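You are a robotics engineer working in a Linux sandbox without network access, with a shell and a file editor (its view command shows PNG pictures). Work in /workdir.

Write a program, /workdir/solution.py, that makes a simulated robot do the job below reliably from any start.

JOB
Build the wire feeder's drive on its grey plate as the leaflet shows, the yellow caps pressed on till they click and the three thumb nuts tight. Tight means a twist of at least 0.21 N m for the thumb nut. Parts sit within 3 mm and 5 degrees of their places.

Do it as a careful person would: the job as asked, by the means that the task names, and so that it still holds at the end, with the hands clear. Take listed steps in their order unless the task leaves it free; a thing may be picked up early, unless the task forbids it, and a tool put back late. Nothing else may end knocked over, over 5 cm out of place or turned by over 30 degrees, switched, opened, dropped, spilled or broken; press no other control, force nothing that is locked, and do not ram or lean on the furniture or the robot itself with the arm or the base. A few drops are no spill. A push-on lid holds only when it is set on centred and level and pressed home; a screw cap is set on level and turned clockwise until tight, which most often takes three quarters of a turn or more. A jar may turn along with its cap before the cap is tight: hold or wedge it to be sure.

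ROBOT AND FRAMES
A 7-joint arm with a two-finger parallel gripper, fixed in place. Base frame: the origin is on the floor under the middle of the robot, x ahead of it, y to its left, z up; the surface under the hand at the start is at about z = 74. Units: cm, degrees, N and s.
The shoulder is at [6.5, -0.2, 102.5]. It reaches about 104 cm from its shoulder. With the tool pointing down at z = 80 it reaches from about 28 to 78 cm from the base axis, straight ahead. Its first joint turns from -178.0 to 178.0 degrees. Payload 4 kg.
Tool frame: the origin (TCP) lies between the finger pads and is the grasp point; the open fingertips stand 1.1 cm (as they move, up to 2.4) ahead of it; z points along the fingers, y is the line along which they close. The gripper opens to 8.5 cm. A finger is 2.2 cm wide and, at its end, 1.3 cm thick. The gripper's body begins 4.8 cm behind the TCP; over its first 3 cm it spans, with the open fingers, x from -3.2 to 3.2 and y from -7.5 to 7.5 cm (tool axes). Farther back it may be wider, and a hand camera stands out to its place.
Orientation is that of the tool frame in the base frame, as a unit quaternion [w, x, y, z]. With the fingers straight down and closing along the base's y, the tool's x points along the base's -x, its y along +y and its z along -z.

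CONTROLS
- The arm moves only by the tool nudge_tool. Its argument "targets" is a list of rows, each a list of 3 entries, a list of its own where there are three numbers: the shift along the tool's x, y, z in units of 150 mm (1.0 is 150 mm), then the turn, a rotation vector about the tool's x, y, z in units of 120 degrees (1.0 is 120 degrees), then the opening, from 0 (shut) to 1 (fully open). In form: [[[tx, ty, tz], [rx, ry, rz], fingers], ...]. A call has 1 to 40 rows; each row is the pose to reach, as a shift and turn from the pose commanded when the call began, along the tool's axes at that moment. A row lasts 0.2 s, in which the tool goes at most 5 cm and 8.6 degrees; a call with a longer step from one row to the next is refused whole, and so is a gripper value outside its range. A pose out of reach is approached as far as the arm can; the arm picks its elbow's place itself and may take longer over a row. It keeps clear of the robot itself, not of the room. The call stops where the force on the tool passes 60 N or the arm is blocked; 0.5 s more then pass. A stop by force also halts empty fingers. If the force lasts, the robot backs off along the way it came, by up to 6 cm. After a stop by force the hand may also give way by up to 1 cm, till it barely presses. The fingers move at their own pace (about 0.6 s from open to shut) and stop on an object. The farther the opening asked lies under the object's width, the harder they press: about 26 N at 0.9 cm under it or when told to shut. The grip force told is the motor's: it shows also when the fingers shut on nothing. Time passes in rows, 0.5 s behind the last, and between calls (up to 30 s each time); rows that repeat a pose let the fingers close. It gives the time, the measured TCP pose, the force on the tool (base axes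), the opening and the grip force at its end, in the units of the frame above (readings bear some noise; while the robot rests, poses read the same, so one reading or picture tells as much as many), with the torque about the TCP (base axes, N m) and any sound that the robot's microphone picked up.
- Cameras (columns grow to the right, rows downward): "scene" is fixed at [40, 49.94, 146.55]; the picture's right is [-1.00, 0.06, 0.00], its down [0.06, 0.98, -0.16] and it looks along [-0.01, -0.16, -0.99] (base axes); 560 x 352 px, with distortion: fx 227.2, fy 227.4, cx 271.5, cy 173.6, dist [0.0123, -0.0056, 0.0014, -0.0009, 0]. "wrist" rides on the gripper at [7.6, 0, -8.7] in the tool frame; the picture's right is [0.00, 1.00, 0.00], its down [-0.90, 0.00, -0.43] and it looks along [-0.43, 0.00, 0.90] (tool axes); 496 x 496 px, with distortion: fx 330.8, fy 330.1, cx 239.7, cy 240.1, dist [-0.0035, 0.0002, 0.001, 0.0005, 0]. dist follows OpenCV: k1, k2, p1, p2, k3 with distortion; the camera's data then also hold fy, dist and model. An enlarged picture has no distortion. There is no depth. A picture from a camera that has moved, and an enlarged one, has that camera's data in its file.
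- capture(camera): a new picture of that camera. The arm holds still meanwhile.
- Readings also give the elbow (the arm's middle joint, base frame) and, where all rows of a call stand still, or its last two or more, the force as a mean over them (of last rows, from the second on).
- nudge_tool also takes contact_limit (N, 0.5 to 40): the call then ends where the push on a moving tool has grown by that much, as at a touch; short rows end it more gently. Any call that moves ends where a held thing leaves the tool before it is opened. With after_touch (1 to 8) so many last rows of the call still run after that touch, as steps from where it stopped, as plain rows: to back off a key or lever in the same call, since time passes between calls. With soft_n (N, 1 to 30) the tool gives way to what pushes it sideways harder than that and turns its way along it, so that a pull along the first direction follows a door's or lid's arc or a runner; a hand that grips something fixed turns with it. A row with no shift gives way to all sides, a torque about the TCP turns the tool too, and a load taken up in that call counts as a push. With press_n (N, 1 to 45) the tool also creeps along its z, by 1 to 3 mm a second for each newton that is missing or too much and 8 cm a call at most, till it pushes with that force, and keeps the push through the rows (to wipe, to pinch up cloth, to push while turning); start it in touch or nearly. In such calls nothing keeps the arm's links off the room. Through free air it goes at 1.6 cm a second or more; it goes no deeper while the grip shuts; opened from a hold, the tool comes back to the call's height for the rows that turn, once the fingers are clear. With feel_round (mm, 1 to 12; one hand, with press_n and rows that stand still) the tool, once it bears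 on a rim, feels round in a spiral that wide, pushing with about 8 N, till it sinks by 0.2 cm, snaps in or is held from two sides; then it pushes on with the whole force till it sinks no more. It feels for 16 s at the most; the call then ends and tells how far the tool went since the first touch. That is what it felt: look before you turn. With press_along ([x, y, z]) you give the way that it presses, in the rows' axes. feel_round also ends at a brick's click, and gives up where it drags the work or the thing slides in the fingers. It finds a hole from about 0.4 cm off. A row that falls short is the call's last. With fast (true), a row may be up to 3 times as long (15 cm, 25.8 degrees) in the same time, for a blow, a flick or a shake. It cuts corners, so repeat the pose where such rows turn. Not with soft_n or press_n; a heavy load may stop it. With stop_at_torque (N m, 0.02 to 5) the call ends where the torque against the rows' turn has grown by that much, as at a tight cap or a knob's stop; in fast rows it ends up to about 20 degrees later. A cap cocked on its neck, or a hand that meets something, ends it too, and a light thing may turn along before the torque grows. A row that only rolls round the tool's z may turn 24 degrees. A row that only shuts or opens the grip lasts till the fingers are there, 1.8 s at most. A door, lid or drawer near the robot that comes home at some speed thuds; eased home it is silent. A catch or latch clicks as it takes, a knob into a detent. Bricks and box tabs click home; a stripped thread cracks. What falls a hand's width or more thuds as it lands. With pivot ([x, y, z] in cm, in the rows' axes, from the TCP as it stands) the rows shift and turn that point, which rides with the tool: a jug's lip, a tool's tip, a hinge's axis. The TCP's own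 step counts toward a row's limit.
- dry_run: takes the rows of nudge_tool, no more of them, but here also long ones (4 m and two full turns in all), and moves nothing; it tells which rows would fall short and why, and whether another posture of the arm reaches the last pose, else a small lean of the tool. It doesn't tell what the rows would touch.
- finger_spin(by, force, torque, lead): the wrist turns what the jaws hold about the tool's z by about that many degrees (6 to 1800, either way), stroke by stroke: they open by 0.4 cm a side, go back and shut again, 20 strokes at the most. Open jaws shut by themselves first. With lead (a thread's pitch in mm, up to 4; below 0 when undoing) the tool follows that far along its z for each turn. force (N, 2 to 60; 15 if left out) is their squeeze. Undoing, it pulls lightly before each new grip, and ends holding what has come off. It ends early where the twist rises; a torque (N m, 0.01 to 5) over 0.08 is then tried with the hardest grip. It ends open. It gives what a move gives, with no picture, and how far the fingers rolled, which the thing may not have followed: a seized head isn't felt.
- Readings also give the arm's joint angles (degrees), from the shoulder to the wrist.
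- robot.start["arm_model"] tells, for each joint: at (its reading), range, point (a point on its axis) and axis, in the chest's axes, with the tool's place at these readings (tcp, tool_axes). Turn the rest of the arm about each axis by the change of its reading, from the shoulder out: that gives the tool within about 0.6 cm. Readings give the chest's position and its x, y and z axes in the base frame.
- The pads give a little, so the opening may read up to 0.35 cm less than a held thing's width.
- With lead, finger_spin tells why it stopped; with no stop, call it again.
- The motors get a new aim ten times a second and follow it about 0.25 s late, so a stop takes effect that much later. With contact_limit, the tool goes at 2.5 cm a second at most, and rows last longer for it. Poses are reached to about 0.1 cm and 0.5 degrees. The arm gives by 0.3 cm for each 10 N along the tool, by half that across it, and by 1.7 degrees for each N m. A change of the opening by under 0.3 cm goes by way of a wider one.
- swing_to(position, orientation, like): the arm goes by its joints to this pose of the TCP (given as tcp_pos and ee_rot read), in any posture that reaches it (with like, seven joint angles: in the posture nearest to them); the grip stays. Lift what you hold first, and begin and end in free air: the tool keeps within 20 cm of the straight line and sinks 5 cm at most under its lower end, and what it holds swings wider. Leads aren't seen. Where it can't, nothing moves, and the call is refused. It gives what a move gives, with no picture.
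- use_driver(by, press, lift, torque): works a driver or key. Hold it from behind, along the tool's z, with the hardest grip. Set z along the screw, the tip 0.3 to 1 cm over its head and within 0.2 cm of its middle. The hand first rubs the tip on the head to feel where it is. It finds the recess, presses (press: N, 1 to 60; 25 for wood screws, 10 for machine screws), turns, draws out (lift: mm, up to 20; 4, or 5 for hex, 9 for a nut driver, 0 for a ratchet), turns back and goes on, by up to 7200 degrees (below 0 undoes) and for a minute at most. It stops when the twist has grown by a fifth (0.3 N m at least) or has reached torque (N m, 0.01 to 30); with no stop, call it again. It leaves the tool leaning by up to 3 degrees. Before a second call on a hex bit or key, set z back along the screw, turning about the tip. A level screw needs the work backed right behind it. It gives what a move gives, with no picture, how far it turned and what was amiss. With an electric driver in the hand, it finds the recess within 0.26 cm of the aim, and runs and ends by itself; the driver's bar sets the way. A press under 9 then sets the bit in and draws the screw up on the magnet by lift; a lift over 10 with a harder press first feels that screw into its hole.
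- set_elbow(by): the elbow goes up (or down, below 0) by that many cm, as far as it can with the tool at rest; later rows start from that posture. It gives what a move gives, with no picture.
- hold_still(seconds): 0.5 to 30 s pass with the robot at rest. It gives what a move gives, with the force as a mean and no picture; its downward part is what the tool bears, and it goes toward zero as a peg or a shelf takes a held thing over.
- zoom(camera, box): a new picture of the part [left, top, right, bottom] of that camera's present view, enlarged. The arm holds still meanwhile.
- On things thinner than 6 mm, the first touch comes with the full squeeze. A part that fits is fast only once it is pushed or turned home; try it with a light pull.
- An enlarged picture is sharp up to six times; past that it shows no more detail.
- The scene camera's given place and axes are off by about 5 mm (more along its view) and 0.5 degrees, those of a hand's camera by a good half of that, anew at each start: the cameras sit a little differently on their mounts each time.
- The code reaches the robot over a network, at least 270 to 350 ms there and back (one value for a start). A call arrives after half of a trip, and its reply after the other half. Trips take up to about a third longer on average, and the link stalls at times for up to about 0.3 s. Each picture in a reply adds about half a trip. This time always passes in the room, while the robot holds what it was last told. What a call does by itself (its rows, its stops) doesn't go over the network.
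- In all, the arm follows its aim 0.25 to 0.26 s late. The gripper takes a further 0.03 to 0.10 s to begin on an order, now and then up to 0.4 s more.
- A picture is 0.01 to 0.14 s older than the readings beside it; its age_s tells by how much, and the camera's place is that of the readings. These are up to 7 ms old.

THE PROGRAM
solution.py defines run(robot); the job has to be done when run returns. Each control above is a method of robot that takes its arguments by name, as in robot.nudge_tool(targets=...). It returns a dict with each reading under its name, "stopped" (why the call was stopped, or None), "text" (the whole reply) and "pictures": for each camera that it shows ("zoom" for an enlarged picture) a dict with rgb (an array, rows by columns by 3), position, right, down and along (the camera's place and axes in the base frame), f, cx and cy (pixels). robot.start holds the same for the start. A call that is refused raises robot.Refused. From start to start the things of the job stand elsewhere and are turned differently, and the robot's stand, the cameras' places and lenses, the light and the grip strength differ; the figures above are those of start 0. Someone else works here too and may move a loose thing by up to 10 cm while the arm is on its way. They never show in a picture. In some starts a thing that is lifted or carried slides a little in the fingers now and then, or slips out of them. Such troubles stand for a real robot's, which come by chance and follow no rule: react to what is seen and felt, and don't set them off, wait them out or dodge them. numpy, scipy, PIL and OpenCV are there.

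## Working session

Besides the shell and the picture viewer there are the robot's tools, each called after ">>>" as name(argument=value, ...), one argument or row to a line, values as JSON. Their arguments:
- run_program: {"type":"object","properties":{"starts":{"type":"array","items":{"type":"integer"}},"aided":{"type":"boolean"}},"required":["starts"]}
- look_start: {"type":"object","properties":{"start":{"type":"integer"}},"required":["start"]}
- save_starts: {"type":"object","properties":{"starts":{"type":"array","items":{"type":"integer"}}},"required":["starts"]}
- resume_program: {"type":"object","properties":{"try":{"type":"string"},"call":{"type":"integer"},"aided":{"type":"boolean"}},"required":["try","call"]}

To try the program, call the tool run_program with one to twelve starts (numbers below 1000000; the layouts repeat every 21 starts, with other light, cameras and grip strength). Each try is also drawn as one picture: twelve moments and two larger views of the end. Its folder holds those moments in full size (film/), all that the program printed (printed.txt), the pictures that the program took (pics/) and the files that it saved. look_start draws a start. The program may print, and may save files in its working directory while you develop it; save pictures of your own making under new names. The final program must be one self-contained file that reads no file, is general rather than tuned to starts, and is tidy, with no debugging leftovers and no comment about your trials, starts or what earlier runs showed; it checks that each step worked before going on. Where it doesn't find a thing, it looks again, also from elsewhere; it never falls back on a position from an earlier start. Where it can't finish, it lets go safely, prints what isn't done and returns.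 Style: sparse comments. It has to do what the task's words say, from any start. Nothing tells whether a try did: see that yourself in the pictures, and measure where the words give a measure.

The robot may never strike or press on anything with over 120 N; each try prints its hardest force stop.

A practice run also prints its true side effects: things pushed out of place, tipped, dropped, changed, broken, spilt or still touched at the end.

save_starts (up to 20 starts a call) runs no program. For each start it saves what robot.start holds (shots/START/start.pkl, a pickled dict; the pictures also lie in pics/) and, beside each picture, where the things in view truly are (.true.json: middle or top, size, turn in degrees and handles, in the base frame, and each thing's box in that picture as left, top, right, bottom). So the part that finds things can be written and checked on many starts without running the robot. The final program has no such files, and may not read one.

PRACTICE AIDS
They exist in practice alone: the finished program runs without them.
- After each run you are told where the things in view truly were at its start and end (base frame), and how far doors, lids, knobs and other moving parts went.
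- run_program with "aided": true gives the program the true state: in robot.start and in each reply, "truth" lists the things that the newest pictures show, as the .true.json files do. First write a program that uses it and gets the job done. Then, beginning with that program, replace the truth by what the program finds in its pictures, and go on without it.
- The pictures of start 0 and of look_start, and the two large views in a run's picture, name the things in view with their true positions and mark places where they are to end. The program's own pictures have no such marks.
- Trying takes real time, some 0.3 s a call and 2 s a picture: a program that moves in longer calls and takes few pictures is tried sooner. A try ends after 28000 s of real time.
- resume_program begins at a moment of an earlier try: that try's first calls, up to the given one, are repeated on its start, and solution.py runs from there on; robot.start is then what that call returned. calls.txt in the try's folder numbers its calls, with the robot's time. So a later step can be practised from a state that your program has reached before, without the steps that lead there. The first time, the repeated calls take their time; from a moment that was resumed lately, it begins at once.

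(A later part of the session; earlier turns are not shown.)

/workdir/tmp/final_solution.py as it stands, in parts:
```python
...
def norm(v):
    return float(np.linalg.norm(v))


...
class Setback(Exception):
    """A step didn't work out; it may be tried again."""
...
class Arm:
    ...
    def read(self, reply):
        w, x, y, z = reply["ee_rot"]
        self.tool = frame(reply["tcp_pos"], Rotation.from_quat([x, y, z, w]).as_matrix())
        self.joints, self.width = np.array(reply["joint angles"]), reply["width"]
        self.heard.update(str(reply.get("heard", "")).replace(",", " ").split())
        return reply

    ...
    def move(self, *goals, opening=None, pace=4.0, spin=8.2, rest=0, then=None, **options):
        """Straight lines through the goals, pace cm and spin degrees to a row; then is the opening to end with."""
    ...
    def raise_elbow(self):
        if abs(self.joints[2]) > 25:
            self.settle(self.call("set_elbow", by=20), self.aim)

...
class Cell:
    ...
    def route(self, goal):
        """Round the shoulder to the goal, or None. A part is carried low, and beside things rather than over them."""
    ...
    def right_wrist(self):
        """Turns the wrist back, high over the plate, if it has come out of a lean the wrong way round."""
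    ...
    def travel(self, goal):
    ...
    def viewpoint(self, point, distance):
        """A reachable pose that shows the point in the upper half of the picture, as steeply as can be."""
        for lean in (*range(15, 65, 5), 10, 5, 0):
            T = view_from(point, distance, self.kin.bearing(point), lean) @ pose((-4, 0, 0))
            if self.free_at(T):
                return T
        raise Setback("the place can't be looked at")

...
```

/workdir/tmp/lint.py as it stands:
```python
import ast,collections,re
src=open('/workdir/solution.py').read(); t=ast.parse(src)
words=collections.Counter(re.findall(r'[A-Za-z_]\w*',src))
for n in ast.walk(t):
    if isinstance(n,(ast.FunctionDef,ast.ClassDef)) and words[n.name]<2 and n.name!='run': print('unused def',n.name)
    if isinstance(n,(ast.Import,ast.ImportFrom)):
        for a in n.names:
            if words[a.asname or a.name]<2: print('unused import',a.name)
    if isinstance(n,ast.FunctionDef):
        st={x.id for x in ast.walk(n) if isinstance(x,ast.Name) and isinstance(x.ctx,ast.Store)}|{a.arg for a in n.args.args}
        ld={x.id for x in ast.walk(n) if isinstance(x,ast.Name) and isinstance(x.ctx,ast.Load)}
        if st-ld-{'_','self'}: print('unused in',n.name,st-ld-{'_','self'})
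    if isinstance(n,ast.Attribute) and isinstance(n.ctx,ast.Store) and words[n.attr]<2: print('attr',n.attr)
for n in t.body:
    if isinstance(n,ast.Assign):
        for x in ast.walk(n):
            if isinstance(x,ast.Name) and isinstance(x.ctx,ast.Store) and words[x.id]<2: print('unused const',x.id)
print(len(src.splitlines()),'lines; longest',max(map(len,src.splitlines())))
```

```bash
cd /workdir; sed -n 1400,1873p solution.py
```

```text
@lru_cache(None)
def turning_grasps(kind, up):
    """(merit, grasp) for the ways to take a part that lies with that side up, the best first."""
    up, found = unit(up), []
    for pinch in kind.pinches:
        for axis in pinch.axes[np.abs(pinch.axes @ up) < 0.6]:
            for lean in range(-60, 61, 10):
                approach = apply(pose(turn=axis * lean), unit(axis * (axis @ up) - up))
                found += pinch_grasps(kind, up, pinch, axis, approach)
    return sorted(found, key=lambda pair: -pair[0])


def canted(thing, ranked):
    """The grasps tipped a little toward one finger, for more reach or room."""
    for merit, grasp in ranked:
        pads = pose((0, 0, finger_tip(grasp.width) - 0.5))
        for cant in (-10, 10):
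            hold = grasp.hold @ pads @ pose(turn=(cant, 0, 0)) @ inv(pads)
            if apply(thing.T @ hold, hand_shape(round(grasp.width + 1.6, 1)).corners)[:, 2].min() > thing.bottom + 0.2:
                yield merit, replace(grasp, hold=hold)


class Planner:
    def __init__(self, cell):
        self.cell, self.kin = cell, cell.kin
        self.failed = []    # poses of the tool at which a grasp has come to nothing
        self.used = []      # where parts have been set down

    def twist(self, T):
        return abs(self.kin.to_polar(T)[5])

    def next_step(self, kind):
        return next((step for step in STEPS[len(self.cell.fitted):] if step.kind is kind), None)

    def leeway(self, tool, opening, obstacles, way):
        """The least distance of the hand from the obstacles as it comes and goes along way."""
        least = 3.0
        for k in (0, 1.5, 3.5, 6, STAND_OFF):
            least = min(least, self.cell.clearance(shifted(tool, way * k), opening, obstacles))
            if least < 0:
                break
        return least

    def room(self, tool, opening, obstacles, way):
        """The leeway, or below zero where the arm can't bring the hand."""
        ends = tool, shifted(tool, way * STAND_OFF)
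        if self.twist(tool) > 168 or not all(self.kin.in_reach(end) and self.cell.off_walls(end) for end in ends):
            return -1.0
        return self.leeway(tool, opening, obstacles, way)

    def seating(self, step, hold, width, margin=0.12):
        """The part's pose in its place, turned so that the hand has the most room, and that turn's merit."""
        obstacles, best = self.cell.obstacles(), (None, -np.inf)
        for yaw in np.arange(0, 360, step.kind.period or 5):
            place = self.cell.plate @ step.place @ flat(0, 0, 0, yaw)
            twist = self.twist(place @ hold)
            if twist < 150 and 0.45 - 0.001 * twist > best[1]:
                room = self.room(place @ hold, width + RELEASE, obstacles, Z)
                merit = min(room, 0.45) - 0.001 * twist
                if room > margin and merit > best[1]:
                    best = place, merit
        return best

    def workable(self, thing, ranked, margin=0.22):
        """Those of the (merit, grasp) pairs for which the hand has room where the part lies."""
        obstacles = self.cell.obstacles(without=thing)
        for merit, grasp in ranked:
            tool = thing.T @ grasp.hold
            if any(norm((tool - other)[:3, 3]) < 1 and norm(turn_of(inv(other) @ tool)) < 20 for other in self.failed):
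                continue
            for opening in (min(FULL_OPENING, grasp.width + 1.6), grasp.width + 0.7):
                room = self.room(tool, opening, obstacles, -tool[:3, 2])
                if room > margin and self.cell.clearance(tool, opening, [thing.body]) > 0.08:
                    if self.kin.solve(tool) is not None:
                        merit += min(room, 1.0) + 0.5 * (opening - grasp.width) + self.kin.easy(tool)
                        yield merit, replace(grasp, opening=opening)
                    break

    def fitting_grasp(self, thing, margin=0.22):
        step = self.next_step(thing.kind)
        if not (step and thing.standing):
            return None
        ranked = [(-0.003 * self.twist(thing.T @ grasp.hold) - 0.5 * grasp.hold[2, 3], grasp) for grasp in thing.kind.grasps]
        ranked = [(merit + (3 * self.seating(step, grasp.hold, grasp.width)[1] if thing.kind.period else 0), grasp)
                  for merit, grasp in self.workable(thing, ranked, margin)]
        merit, grasp = max(ranked, key=lambda pair: pair[0], default=(-np.inf, None))
        return grasp if merit > -np.inf else None

    def moving_grasp(self, thing):
        """A grasp with which to set the part down elsewhere, as nearly upright as can be."""
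        ranked = [(merit - 0.003 * self.twist(thing.T @ grasp.hold), grasp) for merit, grasp in turning_grasps(thing.kind, thing.up)]
        ranked.sort(key=lambda pair: -pair[0])
        for options in (ranked, canted(thing, ranked)):
            found = list(islice(self.workable(thing, options), 25))
            if found:
                return max(found, key=lambda pair: pair[0])[1]
        return None

    def choose(self, things):
        """One of the parts with a grasp for it, or else a neighbour that is in the way, to be set aside."""
        for thing in things:
            grasp = self.fitting_grasp(thing) or self.moving_grasp(thing)
            if grasp:
                return thing, grasp
        for other in sorted(self.cell.loose, key=lambda other: norm(other.middle - things[0].middle)):
            if other not in things and self.cell.gap(*other.body, [things[0].body]) < 3:
                grasp = self.moving_grasp(other)
                if grasp:
                    return other, grasp
        self.failed.clear()
        raise Setback(f"the {things[0].kind.name} can't be grasped where it lies")

    def promising(self, thing):
        """Whether the part could be fitted from where it lies, or at least turned more upright."""
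        if thing.standing:
            grasp = self.fitting_grasp(thing, 0.7)
            return grasp is not None and self.kin.easy(thing.T @ grasp.hold)
        better = [pair for pair in turning_grasps(thing.kind, thing.up) if (pair[1].rest - thing.up) @ thing.kind.best_up > 0.15]
        return any(self.kin.easy(thing.T @ grasp.hold) for _, grasp in self.workable(thing, better[:60], 1.0))

    def resting_place(self, rest):
        """A free place on the table where the held part can be set down with that side up and taken again."""
        cell, arm, held = self.cell, self.cell.arm, self.cell.arm.held
        obstacles, lying = cell.obstacles(), held.kind.shape.lying(rest)
        spots = [cell.on_table(side * x, y) for side in (-1, 1) for x in range(20, 49, 3) for y in range(-3, 25, 3)]
        spots.sort(key=lambda spot: norm(spot - arm.aim[:3, 3]) + 3 * abs(norm((spot - self.kin.shoulder)[:2]) - 53)
                   + 6 * sum(norm(spot - other) < 4 for other in self.used))

        def places(margin, step):
            for spot in spots:
                ahead = self.kin.bearing(spot) - heading((lying @ inv(held.T))[:3, 0])
                for yaw in sorted(range(-135, 136, step), key=abs):
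                    thing = Thing(held.kind, flat(*spot, ahead + yaw) @ lying)
                    tool = thing.T @ inv(held.T)
                    if (cell.gap(*thing.body, obstacles) > margin and self.room(tool, arm.width + 1.2, obstacles, Z) > 0.8
                            and self.kin.easy(tool)):
                        yield thing

        def within_reach(thing):
            return cell.route(shifted(thing.T @ inv(held.T), 4 * Z)) is not None

        others = []
        for thing in islice(chain(places(2.9, 45), places(1.2, 15)), 60):
            if not self.promising(thing):
                others.append(thing)
            elif within_reach(thing):
                return thing.T
        for thing in filter(within_reach, others):
            return thing.T
        raise Setback("there is no room to set the part down")

    def sweep(self, tool, opening):
        """How far the hand can roll back and forth about the fingers."""
        obstacles = self.cell.obstacles()

        def free(turn):
            return self.room(tool @ pose(turn=(0, 0, turn)), opening, obstacles, Z) > 0.2

        return [side * 5 * len(list(takewhile(free, range(5 * side, 55 * side, 5 * side)))) for side in (-1, 1)]


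# ---------------------------------------------------------------- the job

PITCH = 0.1
TIGHT = 0.21
FASTENERS = ("cap", "nut")
ATTEMPTS = 14


class Stuck(Exception):
    """Trying again wouldn't help."""


def sits_at(thing, place):
    wanted = Thing(thing.kind, place)
    return norm(thing.middle - wanted.middle) < 0.3 and alike(thing, wanted, 4.5)


class Fitter:
    def __init__(self, robot):
        self.arm = Arm(robot)
        self.cell = Cell(self.arm)
        self.plan = Planner(self.cell)
        self.near = None        # where the part in hand or sought was last
        self.slant = np.eye(4)  # what a free fit of the held part gets wrong
        self.usual_match = 1.0

    def complete(self, kind):
        """Whether all parts of this kind are accounted for."""
        known = self.cell.loose + self.cell.fitted
        return sum(thing.kind is kind for thing in known) >= sum(step.kind is kind for step in STEPS)

    def find(self, kind):
        """The loose parts of this kind, the nearest to the plate first."""
        cell = self.cell
        for distance in (44, 34, 52):
            if kind in cell.fallen and not self.complete(kind):
                thing = cell.scan_plate(kind)
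                if thing:
                    cell.add(thing)
            if not cell.search(lambda: self.complete(kind), self.near, distance):
                cell.fallen.add(kind)
            things = [thing for thing in cell.loose if thing.kind is kind]
            if things:
                return sorted(things, key=lambda thing: norm(thing.middle - cell.plate[:3, 3]))
        raise Stuck(f"no {kind.name} was found")

    def approach(self, thing, grasp):
        """Brings the hand over the part and corrects its pose; returns whether the grasp still suits."""
        cell, arm, tool = self.cell, self.arm, thing.T @ grasp.hold
        arm.opening, self.near = grasp.opening, cell.below(thing.middle)
        self.plan.failed.append(tool)
        cell.travel(backed(tool, STAND_OFF))
        self.plan.failed.pop()
        picture = cell.scan()
        match = refit([picture], thing)
        if match < 0.5:
            cell.loose = [other for other in cell.loose if other is not thing]
            self.plan.failed.append(tool)
            cell.scan()
            return False
        if grasp.rest is None and thing.kind.name in FASTENERS and shows_bore(picture, thing):
            cell.add(thing.overturned)
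            return False
        cell.add(thing)
        tool = thing.T @ grasp.hold
        return self.plan.leeway(tool, grasp.opening, cell.obstacles(thing), -tool[:3, 2]) > 0.12

    def pick(self, thing, grasp):
        cell, arm, tool = self.cell, self.arm, thing.T @ grasp.hold
        cell.loose.remove(thing)
        arm.move(backed(tool, 6.5))
        arm.move(tool, contact_limit=5, pace=0.3)
        if norm((arm.tool - tool)[:3, 3]) < 0.4:
            arm.grip(grasp.width - 1.3)
        if abs(arm.width - grasp.width) > 0.4:
            self.plan.failed.append(tool)
            arm.grip(grasp.opening)
            arm.move(backed(tool, 4))
            raise Dropped(f"the fingers missed the {thing.kind.name}")
        self.plan.failed.clear()
        slide = (inv(tool) @ arm.tool)[:3, 3] * (1, 0, 1)
        arm.held = Thing(thing.kind, inv(grasp.hold @ pose(slide)))
        self.slant, self.usual_match = np.eye(4), 1.0
        if grasp.rest is None:
            self.gauge_held()
        arm.move(shifted(arm.aim, 2.5 * Z), pace=1)

    def view_held(self):
        """A picture of the held part, the pose at which it is thought to be, and a function that fits it."""
        arm, kind, shape = self.arm, self.arm.held.kind, self.arm.held.kind.shape
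        picture = arm.look(apply(arm.tool @ arm.held.T, shape.middle + 1.4 * (shape.corners - shape.middle)))
        picture.others, spin = self.cell.fixtures(), 1 if kind.period else 0.01

        def fit_from(guess, reach, free=True):
            doubt = (0.3, 0.05, 0.3, 0.5, 4, spin) if free else (0.1, 0.05, 0.01, 0.1, 0.3, spin)
            return fit([picture], shape, guess, doubt, reach, picture.tool[:3, :3])

        return picture.tool, picture.tool @ arm.held.T, fit_from

    def gauge_held(self):
        """Finds how the part sits in the fingers while it still stands on the table."""
        tool, guess, fit_from = self.view_held()
        firm, match = fit_from(guess, 0.25, free=False)
        if match > 0.5:
            self.arm.held.T = inv(tool) @ firm
            self.slant, self.usual_match = inv(fit_from(firm, 0.1)[0]) @ firm, match

    def follow_held(self):
        """Finds how the part sits in the fingers now; returns its pose, or None if it can't be made out."""
        tool, guess, fit_from = self.view_held()
        T, match = fit_from(guess, 0.25, free=False)
        if norm((T - guess)[:3, 3]) > 0.07 or match < self.usual_match - 0.25:
            starts = [guess @ inv(self.slant), T] + [shifted(guess, z * tool[:3, 2]) for z in (0.3, 0.6, 0.9)]
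            free, other = max((fit_from(start, 0.4) for start in starts), key=lambda pair: pair[1])
            if other > match + 0.05:
                T, match = free @ self.slant, other
        if match < 0.35:
            return None
        self.arm.held.T = inv(tool) @ T
        return T

    def set_down(self, rest):
        """Puts the held part on a free place of the table, with that side up."""
        cell, arm, kind = self.cell, self.arm, self.arm.held.kind
        for _ in range(3):
            place = self.plan.resting_place(rest)
            cell.travel(shifted(place @ inv(arm.held.T), 4 * Z))
            cell.scan()
            if cell.gap(kind.shape, place, cell.obstacles()) > 1:
                break
        before = arm.held.T
        if self.follow_held() is None or between(before[:3, 2], arm.held.T[:3, 2]) > 12:
            cell.fallen.add(kind)
        tool = place @ inv(arm.held.T)
        tips = apply(tool, hand_shape(round(arm.width, 1)).corners)[:, 2].min()
        tool = shifted(tool, max(0.0, cell.table + 0.45 - tips) * Z)
        if not arm.move(shifted(tool, 0.6 * Z), contact_limit=3)["stopped"]:
            arm.move(shifted(tool, -0.4 * Z), contact_limit=3, pace=0.2)
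        cell.add(Thing(kind, place))
        self.plan.used.append(cell.below(cell.loose[-1].middle))
        arm.held = None
        arm.grip(min(FULL_OPENING, arm.width + 1.2))
        arm.move(backed(arm.aim, 4), pace=1)

    def put_aside(self):
        arm = self.arm
        arm.move(shifted(arm.aim, 6 * Z), pace=1)
        up = (arm.tool @ arm.held.T)[2, :3]
        self.set_down(max(arm.held.kind.shape.rests, key=lambda rest: rest @ up))

    def line_up(self, place):
        """The tool's pose at which the held part would be at place."""
        arm, part = self.arm, self.follow_held()
        if part is not None:
            if not arm.held.kind.period:
                place = place @ flat(0, 0, 0, heading((inv(place) @ part)[:3, 0]))
            seat = place @ inv(arm.held.T)
            if self.plan.leeway(seat, arm.width + RELEASE, self.cell.obstacles(), Z) > 0:
                return seat
        raise Setback(f"the {arm.held.kind.name} has shifted in the fingers")

    def insert(self, step):
        """Brings the held part down its pin or into its pocket; returns its pose and how far it stays above its seat."""
        cell, arm = self.cell, self.arm
        proud = {"nut": step.depth - 0.3, "cap": 0.6}.get(step.kind.name, 0.2)
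        place, _ = self.plan.seating(step, inv(arm.held.T), arm.width, 0.03)
        if place is None:
            raise Setback(f"there is no room for the hand to fit the {step.kind.name}")
        seat = place @ inv(arm.held.T)
        cell.travel(shifted(seat, (step.depth + 2.5) * Z))
        for _ in range(3):
            for height in (1.5, 0.4):
                arm.move(shifted(seat, (step.depth + height) * Z), pace=0.4)
                seat = self.line_up(place)
            arm.move(shifted(seat, (step.depth + 0.15) * Z), shifted(seat, -0.3 * Z), contact_limit=5, pace=0.3)
            if arm.tool[2, 3] - seat[2, 3] > proud:
                arm.move(arm.aim, rest=2, press_n=10, feel_round=3)
            if arm.tool[2, 3] - seat[2, 3] < proud:
                return place, max(0.0, arm.tool[2, 3] - seat[2, 3])
        raise Setback(f"the {step.kind.name} didn't go on")

    def press_home(self):
        if "snap" not in self.arm.heard:
            self.arm.move(self.arm.aim, rest=8, press_n=20)
        if "snap" not in self.arm.heard:
            raise Setback("the cap didn't click")

    def tighten(self, place, rise):
        """Runs a thumb nut down its thread stroke by stroke, then twists it tight."""
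        arm, grasp = self.arm, KINDS["nut"].grasps[0]
        seat = shifted(tool_axes(heading(arm.aim[:3, 0])), apply(place, grasp.hold[:3, 3]))
        back, forth = self.plan.sweep(seat, grasp.width + RELEASE)
        if forth - back < 15:
            raise Setback("there is no room to turn the nut")

        def at(turn, height):
            return seat @ pose((0, 0, -height), (0, 0, turn))

        def regrip(squeeze):
            now = turn_of(inv(seat) @ arm.aim)[2]
            arm.move(at(now, rise), at(back, rise), opening=grasp.width + RELEASE, spin=22, rest=2, then=grasp.width - squeeze)
            if arm.width < grasp.width - 0.4:
                raise Dropped("the nut has come off its thread")

        arm.move(place @ flat(0, 0, -0.04, -forth) @ inv(place) @ arm.aim, stop_at_torque=0.12)
        arm.held, rolled = None, 0
        while rolled < 360 * 12:
            regrip(0.65)
            rolled, rise = rolled + forth - back, max(0.0, rise - PITCH * (forth - back) / 360)
            if arm.move(at(turn_of(inv(seat) @ arm.aim)[2], rise), at(forth, rise - 0.03), spin=22, stop_at_torque=0.12)["stopped"]:
                regrip(2.0)
                twists = [0.0]
                while np.mean(twists[-2:]) < TIGHT + 0.1 and len(twists) < (forth - back) / 3:
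                    twists.append(arm.move(arm.aim @ pose(turn=(0, 0, 3)), spin=1.5)["moment"][2])
                twist = np.convolve(twists, (0.5, 0.5)).max()
                if twist > TIGHT + 0.04:
                    print(f"A thumb nut is tight at {twist:.2f} N m.")
                    return
        raise Stuck("the nut doesn't get tight")

    def let_go(self):
        arm = self.arm
        arm.held = None
        arm.grip(arm.width + RELEASE)
        arm.move(shifted(arm.aim, 3 * Z), shifted(arm.aim, 10 * Z), pace=2)

    def confirm(self, kind, place):
        """Whether pictures from two sides show the part in its place; if so, it counts as fitted."""
        cell, thing = self.cell, Thing(kind, place)
        pictures = [cell.look(circle(thing.middle, kind.shape.radius + 1)), cell.view_plate()]
        thing.T, match = fit(pictures, kind.shape, place, (0.1, 0.1, 0.3, 1, 1, 2 if kind.period else 0.01), 0.3)
        if match < 0.45 or not sits_at(thing, place):
            thing = cell.scan_plate(kind)
            if thing is None or not sits_at(thing, place):
                return False
        cell.fitted.append(Thing(kind, place))
        cell.reference = pictures[1]
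        return True

    def attempt(self, step):
        """Fits the step's part, or does one thing that has to come first; returns whether the part is fitted."""
        arm, cell, kind = self.arm, self.cell, step.kind
        if arm.held:
            self.put_aside()
        things = self.find(kind)
        if kind.name not in FASTENERS and sits_at(things[0], cell.plate @ step.place):
            cell.loose.remove(things[0])
            return self.confirm(kind, cell.plate @ step.place)
        thing, grasp = self.plan.choose(things)
        if not self.approach(thing, grasp):
            return False
        self.pick(thing, grasp)
        if grasp.rest is not None:
            self.set_down(grasp.rest)
            return False
        arm.heard.clear()
        place, rise = self.insert(step)
        if kind.name == "cap":
            self.press_home()
        if kind.name == "nut":
            self.tighten(place, rise)
        self.let_go()
        if self.confirm(kind, place):
            return True
        raise (Stuck if kind.name in FASTENERS else Dropped)(f"the {kind.name} isn't seen in its place")

    def fit_part(self, step):
        arm, cell, trouble = self.arm, self.cell, f"the {step.kind.name} couldn't be brought to its place"
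        for _ in range(ATTEMPTS):
            try:
                if self.attempt(step):
                    return
            except Setback as setback:
                trouble = str(setback)
                print(f"Setback: {trouble}.")
                if isinstance(setback, Dropped):
                    self.near = cell.below(arm.tool[:3, 3])
                    cell.fallen.add(step.kind)
                    arm.move(shifted(arm.aim, 6 * Z))
        raise Stuck(trouble)

    def build(self, scene):
        cell = self.cell
        try:
            cell.set_up(scene)
        except Setback:
            cell.set_up(scene)
        cell.search(lambda: all(map(self.complete, KINDS.values())))
        for step in STEPS:
            self.fit_part(step)

    def give_up(self):
        """Sets down what the hand holds and draws it clear."""
        arm = self.arm
        try:
            if arm.held:
                self.put_aside()
        except Setback:
            if arm.held:
                arm.move(shifted(arm.aim, -25 * Z), contact_limit=3)
        self.let_go()


def run(robot):
    fitter, scene = Fitter(robot), robot.start["pictures"]["scene"]
    try:
        fitter.build(Picture(scene, given_pose(scene)))
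        print("The drive is built: all parts are seated, both caps have clicked and the three nuts are tight.")
    except Exception as trouble:
        left = ", ".join(step.kind.name for step in STEPS[len(fitter.cell.fitted):])
        print(f"Stopped: {trouble}. Not fitted: {left}.")
        with suppress(Setback):
            fitter.give_up()
```

```bash
cd /workdir; ls runs/033_start21002 runs/033_start21002/film | head -40; for d in runs/033_* runs/031_start43; do echo "== $d"; cat $d/printed.txt | head -20; done; cat build.sh; ls src tmp | head -100
```

```text
runs/033_start21002:
calls.txt
film
film.png
pics
printed.txt
solution.py

runs/033_start21002/film:
00_0s.png
01_55s.png
02_95s.png
03_167s.png
04_267s.png
05_422s.png
06_593s.png
07_824s.png
08_1027s.png
09_1266s.png
10_1478s.png
11_1807s.png
== runs/033_start105010
Setback: the fingers missed the pinion.
A thumb nut is tight at 0.36 N m.
A thumb nut is tight at 0.34 N m.
A thumb nut is tight at 0.32 N m.
The drive is built: all parts are seated, both caps have clicked and the three nuts are tight.
== runs/033_start126012
Setback: the pressure roll slipped out of the fingers.
Setback: the arm didn't get there.
Setback: the arm didn't get there.
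Setback: the pressure roll slipped out of the fingers.
Setback: the fingers missed the cap.
A thumb nut is tight at 0.34 N m.
A thumb nut is tight at 0.31 N m.
A thumb nut is tight at 0.34 N m.
The drive is built: all parts are seated, both caps have clicked and the three nuts are tight.
== runs/033_start147013
Setback: the fingers missed the gear.
Setback: the arm didn't get there.
A thumb nut is tight at 0.39 N m.
A thumb nut is tight at 0.33 N m.
A thumb nut is tight at 0.32 N m.
The drive is built: all parts are seated, both caps have clicked and the three nuts are tight.
== runs/033_start168014
Setback: the fingers missed the gear.
A thumb nut is tight at 0.34 N m.
A thumb nut is tight at 0.33 N m.
A thumb nut is tight at 0.34 N m.
The drive is built: all parts are seated, both caps have clicked and the three nuts are tight.
== runs/033_start189015
Setback: the fingers missed the drive roll.
A thumb nut is tight at 0.39 N m.
A thumb nut is tight at 0.35 N m.
A thumb nut is tight at 0.32 N m.
The drive is built: all parts are seated, both caps have clicked and the three nuts are tight.
== runs/033_start210017
Setback: the fingers missed the bridge.
A thumb nut is tight at 0.36 N m.
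A thumb nut is tight at 0.39 N m.
A thumb nut is tight at 0.39 N m.
The drive is built: all parts are seated, both caps have clicked and the three nuts are tight.
== runs/033_start21002
Setback: the fingers missed the gear.
A thumb nut is tight at 0.35 N m.
A thumb nut is tight at 0.34 N m.
A thumb nut is tight at 0.32 N m.
The drive is built: all parts are seated, both caps have clicked and the three nuts are tight.
== runs/033_start231019
Setback: the inlet guide slipped out of the fingers.
A thumb nut is tight at 0.42 N m.
A thumb nut is tight at 0.32 N m.
A thumb nut is tight at 0.33 N m.
The drive is built: all parts are seated, both caps have clicked and the three nuts are tight.
== runs/033_start42003
A thumb nut is tight at 0.34 N m.
A thumb nut is tight at 0.32 N m.
A thumb nut is tight at 0.36 N m.
The drive is built: all parts are seated, both caps have clicked and the three nuts are tight.
== runs/033_start63005
Setback: the pressure roll slipped out of the fingers.
A thumb nut is tight at 0.35 N m.
A thumb nut is tight at 0.33 N m.
A thumb nut is tight at 0.34 N m.
The drive is built: all parts are seated, both caps have clicked and the three nuts are tight.
== runs/033_start84008
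Setback: the pinion slipped out of the fingers.
Setback: the drive roll slipped out of the fingers.
Setback: the fingers missed the red arm.
Setback: the cap slipped out of the fingers.
A thumb nut is tight at 0.34 N m.
A thumb nut is tight at 0.33 N m.
A thumb nut is tight at 0.32 N m.
The drive is built: all parts are seated, both caps have clicked and the three nuts are tight.
== runs/031_start43
Setback: the fingers missed the gear.
Setback: the gear slipped out of the fingers.
Setback: the bridge slipped out of the fingers.
Setback: the arm didn't get there.
A thumb nut is tight at 0.34 N m.
A thumb nut is tight at 0.33 N m.
A thumb nut is tight at 0.33 N m.
The drive is built: all parts are seated, both caps have clicked and the three nuts are tight.
#!/bin/sh
# usage: build.sh [extra files...] ; concatenates src modules. Without extras the note*() lines are stripped (final program).
cd /workdir
python3 - "$@" <<'PY'
import glob,sys,re
lib='\n\n\n'.join(open(f).read().strip('\n') for f in sorted(glob.glob('src/[a-z]_*.py')))+'\n'
clean=''.join(l for l in lib.splitlines(True) if not re.match(r'\s+note(_\w+)?\(',l))
open('lib.py','w').write(clean)
open('solution.py','w').write(lib+''.join('\n\n'+open(f).read() for f in sys.argv[1:]) if sys.argv[1:] else clean)
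PY
src:
a_geom.py
b_models.py
c_vision.py
d_kin.py
e_arm.py
f_cell.py
g_plan.py
h_job.py

tmp:
a.png
cal.pkl
dbg.py
e1.py
e2.py
e3.py
edit.py
ends.png
ev.py
exp.py
exp_nut.py
exp_probe.py
final_solution.py
fitparts.py
fitplate.py
fitplate2.py
flip.py
flipstat.py
lint.py
m0.png
m1.png
o2.txt
onplate.pkl
pano.py
plate.pkl
plate2.pkl
plates.pkl
short.py
src_v2
src_v3
src_v5
stress.py
t1.py
t10.py
t11.py
t12.py
t13.py
t14.py
t15.py
t16.py
t17.py
t18.py
t2.py
t20.py
t21.py
t22.py
t23.py
t24.py
t25.py
t26.py
t27.py
t28.py
t29.py
t3.py
t30.py
t31.py
t4.py
t40.py
t41.py
t42.py
t43.py
t44.py
t45.py
t46.py
t47.py
t48.py
t5.py
t6.py
t7.py
t8.py
t9.py
u1.py
u2.py
u3.py
u4.py
u5.py
unflip.py
v1.py
x21.py
```

```bash
cd /workdir; python3 - <<'E'
import glob,cv2,numpy as np,os
ims=[]
for d in sorted(glob.glob('runs/033_*')):
    p=sorted(glob.glob(d+'/pics/*.png'),key=lambda s:int(os.path.basename(s).split('_')[0]))[-1]
    im=cv2.resize(cv2.imread(p),(480,480),interpolation=cv2.INTER_AREA)
    cv2.putText(im,d.split('start')[1],(8,24),cv2.FONT_HERSHEY_SIMPLEX,0.8,(0,0,255),2)
    ims.append(im)
while len(ims)%4: ims.append(np.zeros_like(ims[0]))
cv2.imwrite('tmp/ends33.png',np.vstack([np.hstack(ims[i:i+4]) for i in range(0,len(ims),4)]))
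E
```

```text
(no output)
```

View /workdir/tmp/ends33.png

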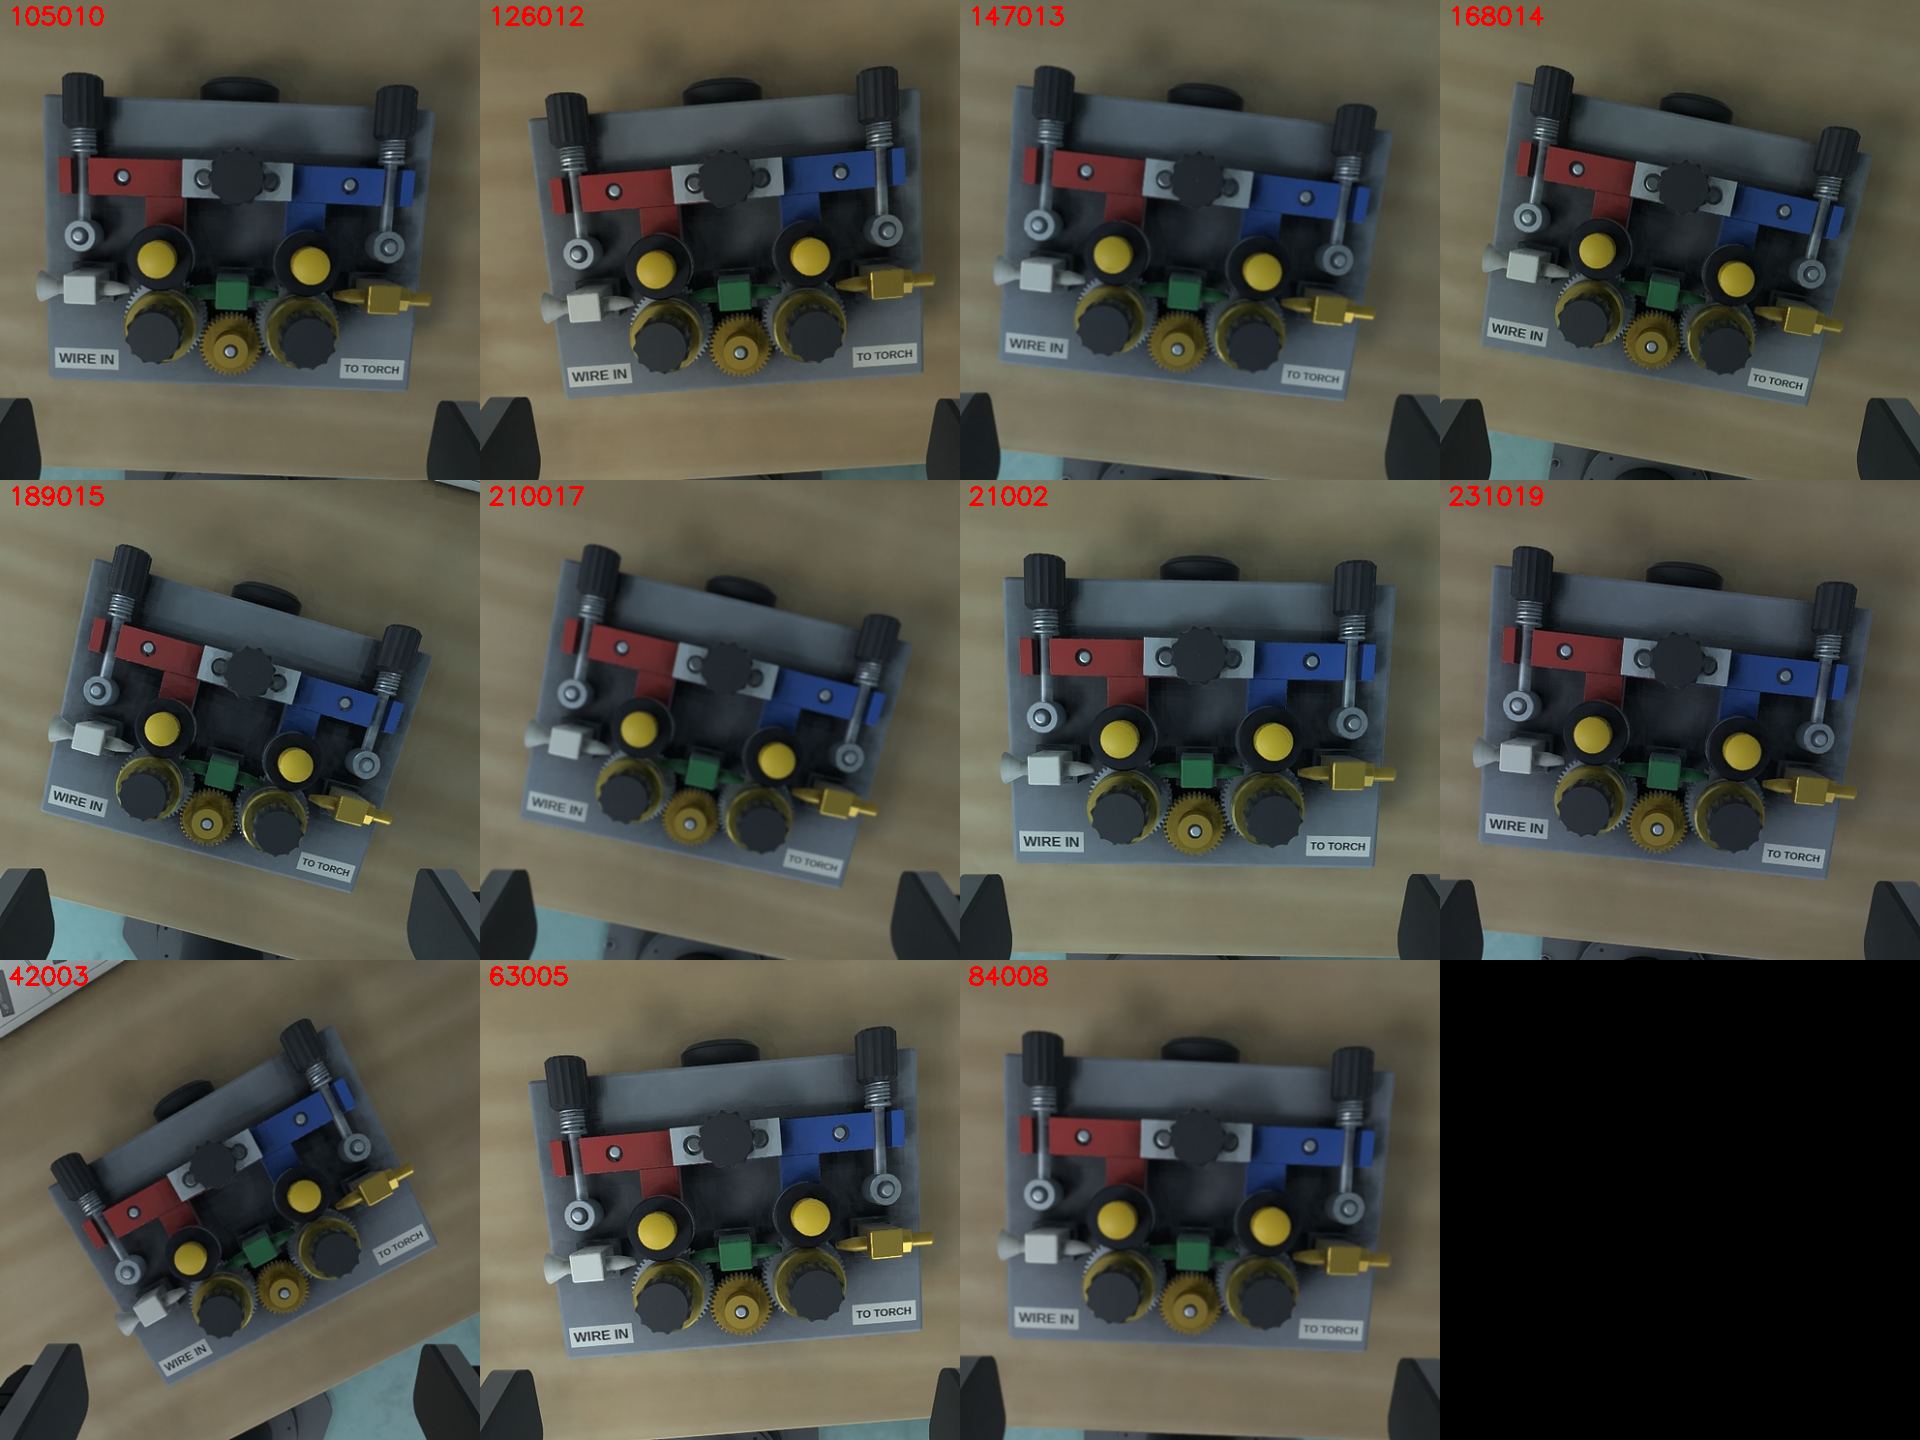

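```bash
cd /workdir; grep -n "def travel" -A16 src/f_cell.py; cat tmp/short.py | head -50; head -5 runs/033_start126012/calls.txt
```

```text
107:    def travel(self, goal):
108-        if self.arm.turned_over and self.plate is not None and not self.arm.held:
109-            self.right_wrist()
110-        path = self.route(goal)
111-        if path is None:
112-            raise Setback("there is no clear way for the hand")
113-        self.arm.move(*path, pace=2.5 if self.arm.held else 4.5)
114-        if norm((self.arm.aim - goal)[:3, 3]) > 0.01:
115-            raise Setback("the arm didn't get there")
116-        self.arm.raise_elbow()
117-
118-    def viewpoint(self, point, distance):
119-        """A reachable pose that shows the point in the upper half of the picture, as steeply as can be."""
120-        for lean in (*range(15, 65, 5), 10, 5, 0):
121-            T = view_from(point, distance, self.kin.bearing(point), lean) @ pose((-4, 0, 0))
122-            if self.free_at(T):
123-                return T
_settle = Arm.settle
def settle(self, reply, goal):
    r = _settle(self, reply, goal)
    if self.aim is not goal and not reply["stopped"] or reply["stopped"] and 'contact' not in reply['stopped'] and 'touch' not in reply['stopped']:
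        print('SHORT', self.robot.n, (self.tool - goal)[:3, 3], turn_of(inv(goal) @ self.tool), round(self.kin.stretch(goal), 1), round(self.kin.span, 1), self.joints, reply['stopped'], reply['text'][-260:].replace('\n', ' | '))
    if self.robot.n > 85: raise Stuck('enough')
    return r
Arm.settle = settle
Fitter.give_up = lambda self: None
1 10.8 s swing_to
2 11.2 s zoom
3 15.3 s dry_run
4 18.4 s nudge_tool
5 18.9 s zoom
```

```bash
cd /workdir; python3 - <<'E'
p='src/f_cell.py'
s=open(p).read()
old=s[s.index("    def travel(self, goal):"):s.index("    def viewpoint(")]
new='''    def travel(self, goal, again=True):
        if self.arm.turned_over and self.plate is not None and not self.arm.held:
            self.right_wrist()
        path = self.route(goal)
        if path is None:
            raise Setback("there is no clear way for the hand")
        stopped = self.arm.move(*path, pace=2.5 if self.arm.held else 4.5)["stopped"]
        if norm((self.arm.aim - goal)[:3, 3]) < 0.01:
            self.arm.raise_elbow()
        elif again and not stopped:
            print("The arm ended short of its goal and goes on from there.")
            self.travel(goal, again=False)
        else:
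            raise Setback("the arm didn't get there")

'''
open(p,'w').write(s.replace(old,new))
E
./build.sh; diff solution.py tmp/final_solution.py; python3 tmp/lint.py; python3 -c "import ast;ast.parse(open('solution.py').read())"; ls runs | sed 's/.*start//' | sort -n | uniq | tr '\n' ' '
```

```text
1211c1211
<     def travel(self, goal, again=True):
---
>     def travel(self, goal):
1217,1223c1217,1218
<         stopped = self.arm.move(*path, pace=2.5 if self.arm.held else 4.5)["stopped"]
<         if norm((self.arm.aim - goal)[:3, 3]) < 0.01:
<             self.arm.raise_elbow()
<         elif again and not stopped:
<             print("The arm ended short of its goal and goes on from there.")
<             self.travel(goal, again=False)
<         else:
---
>         self.arm.move(*path, pace=2.5 if self.arm.held else 4.5)
>         if norm((self.arm.aim - goal)[:3, 3]) > 0.01:
1224a1220
>         self.arm.raise_elbow()
1877 lines; longest 133
0 1 2 3 4 5 6 7 8 9 10 11 12 13 14 15 16 17 18 20 22 23 24 25 26 27 28 29 31 34 35 38 42 43 44 45 46 47 48 49 50 51 52 53 54 55 56 57 58 59 60 61 62 63 64 21002 42003 63005 84008 105010 126012 147013 168014 189015 210017 231019 
```

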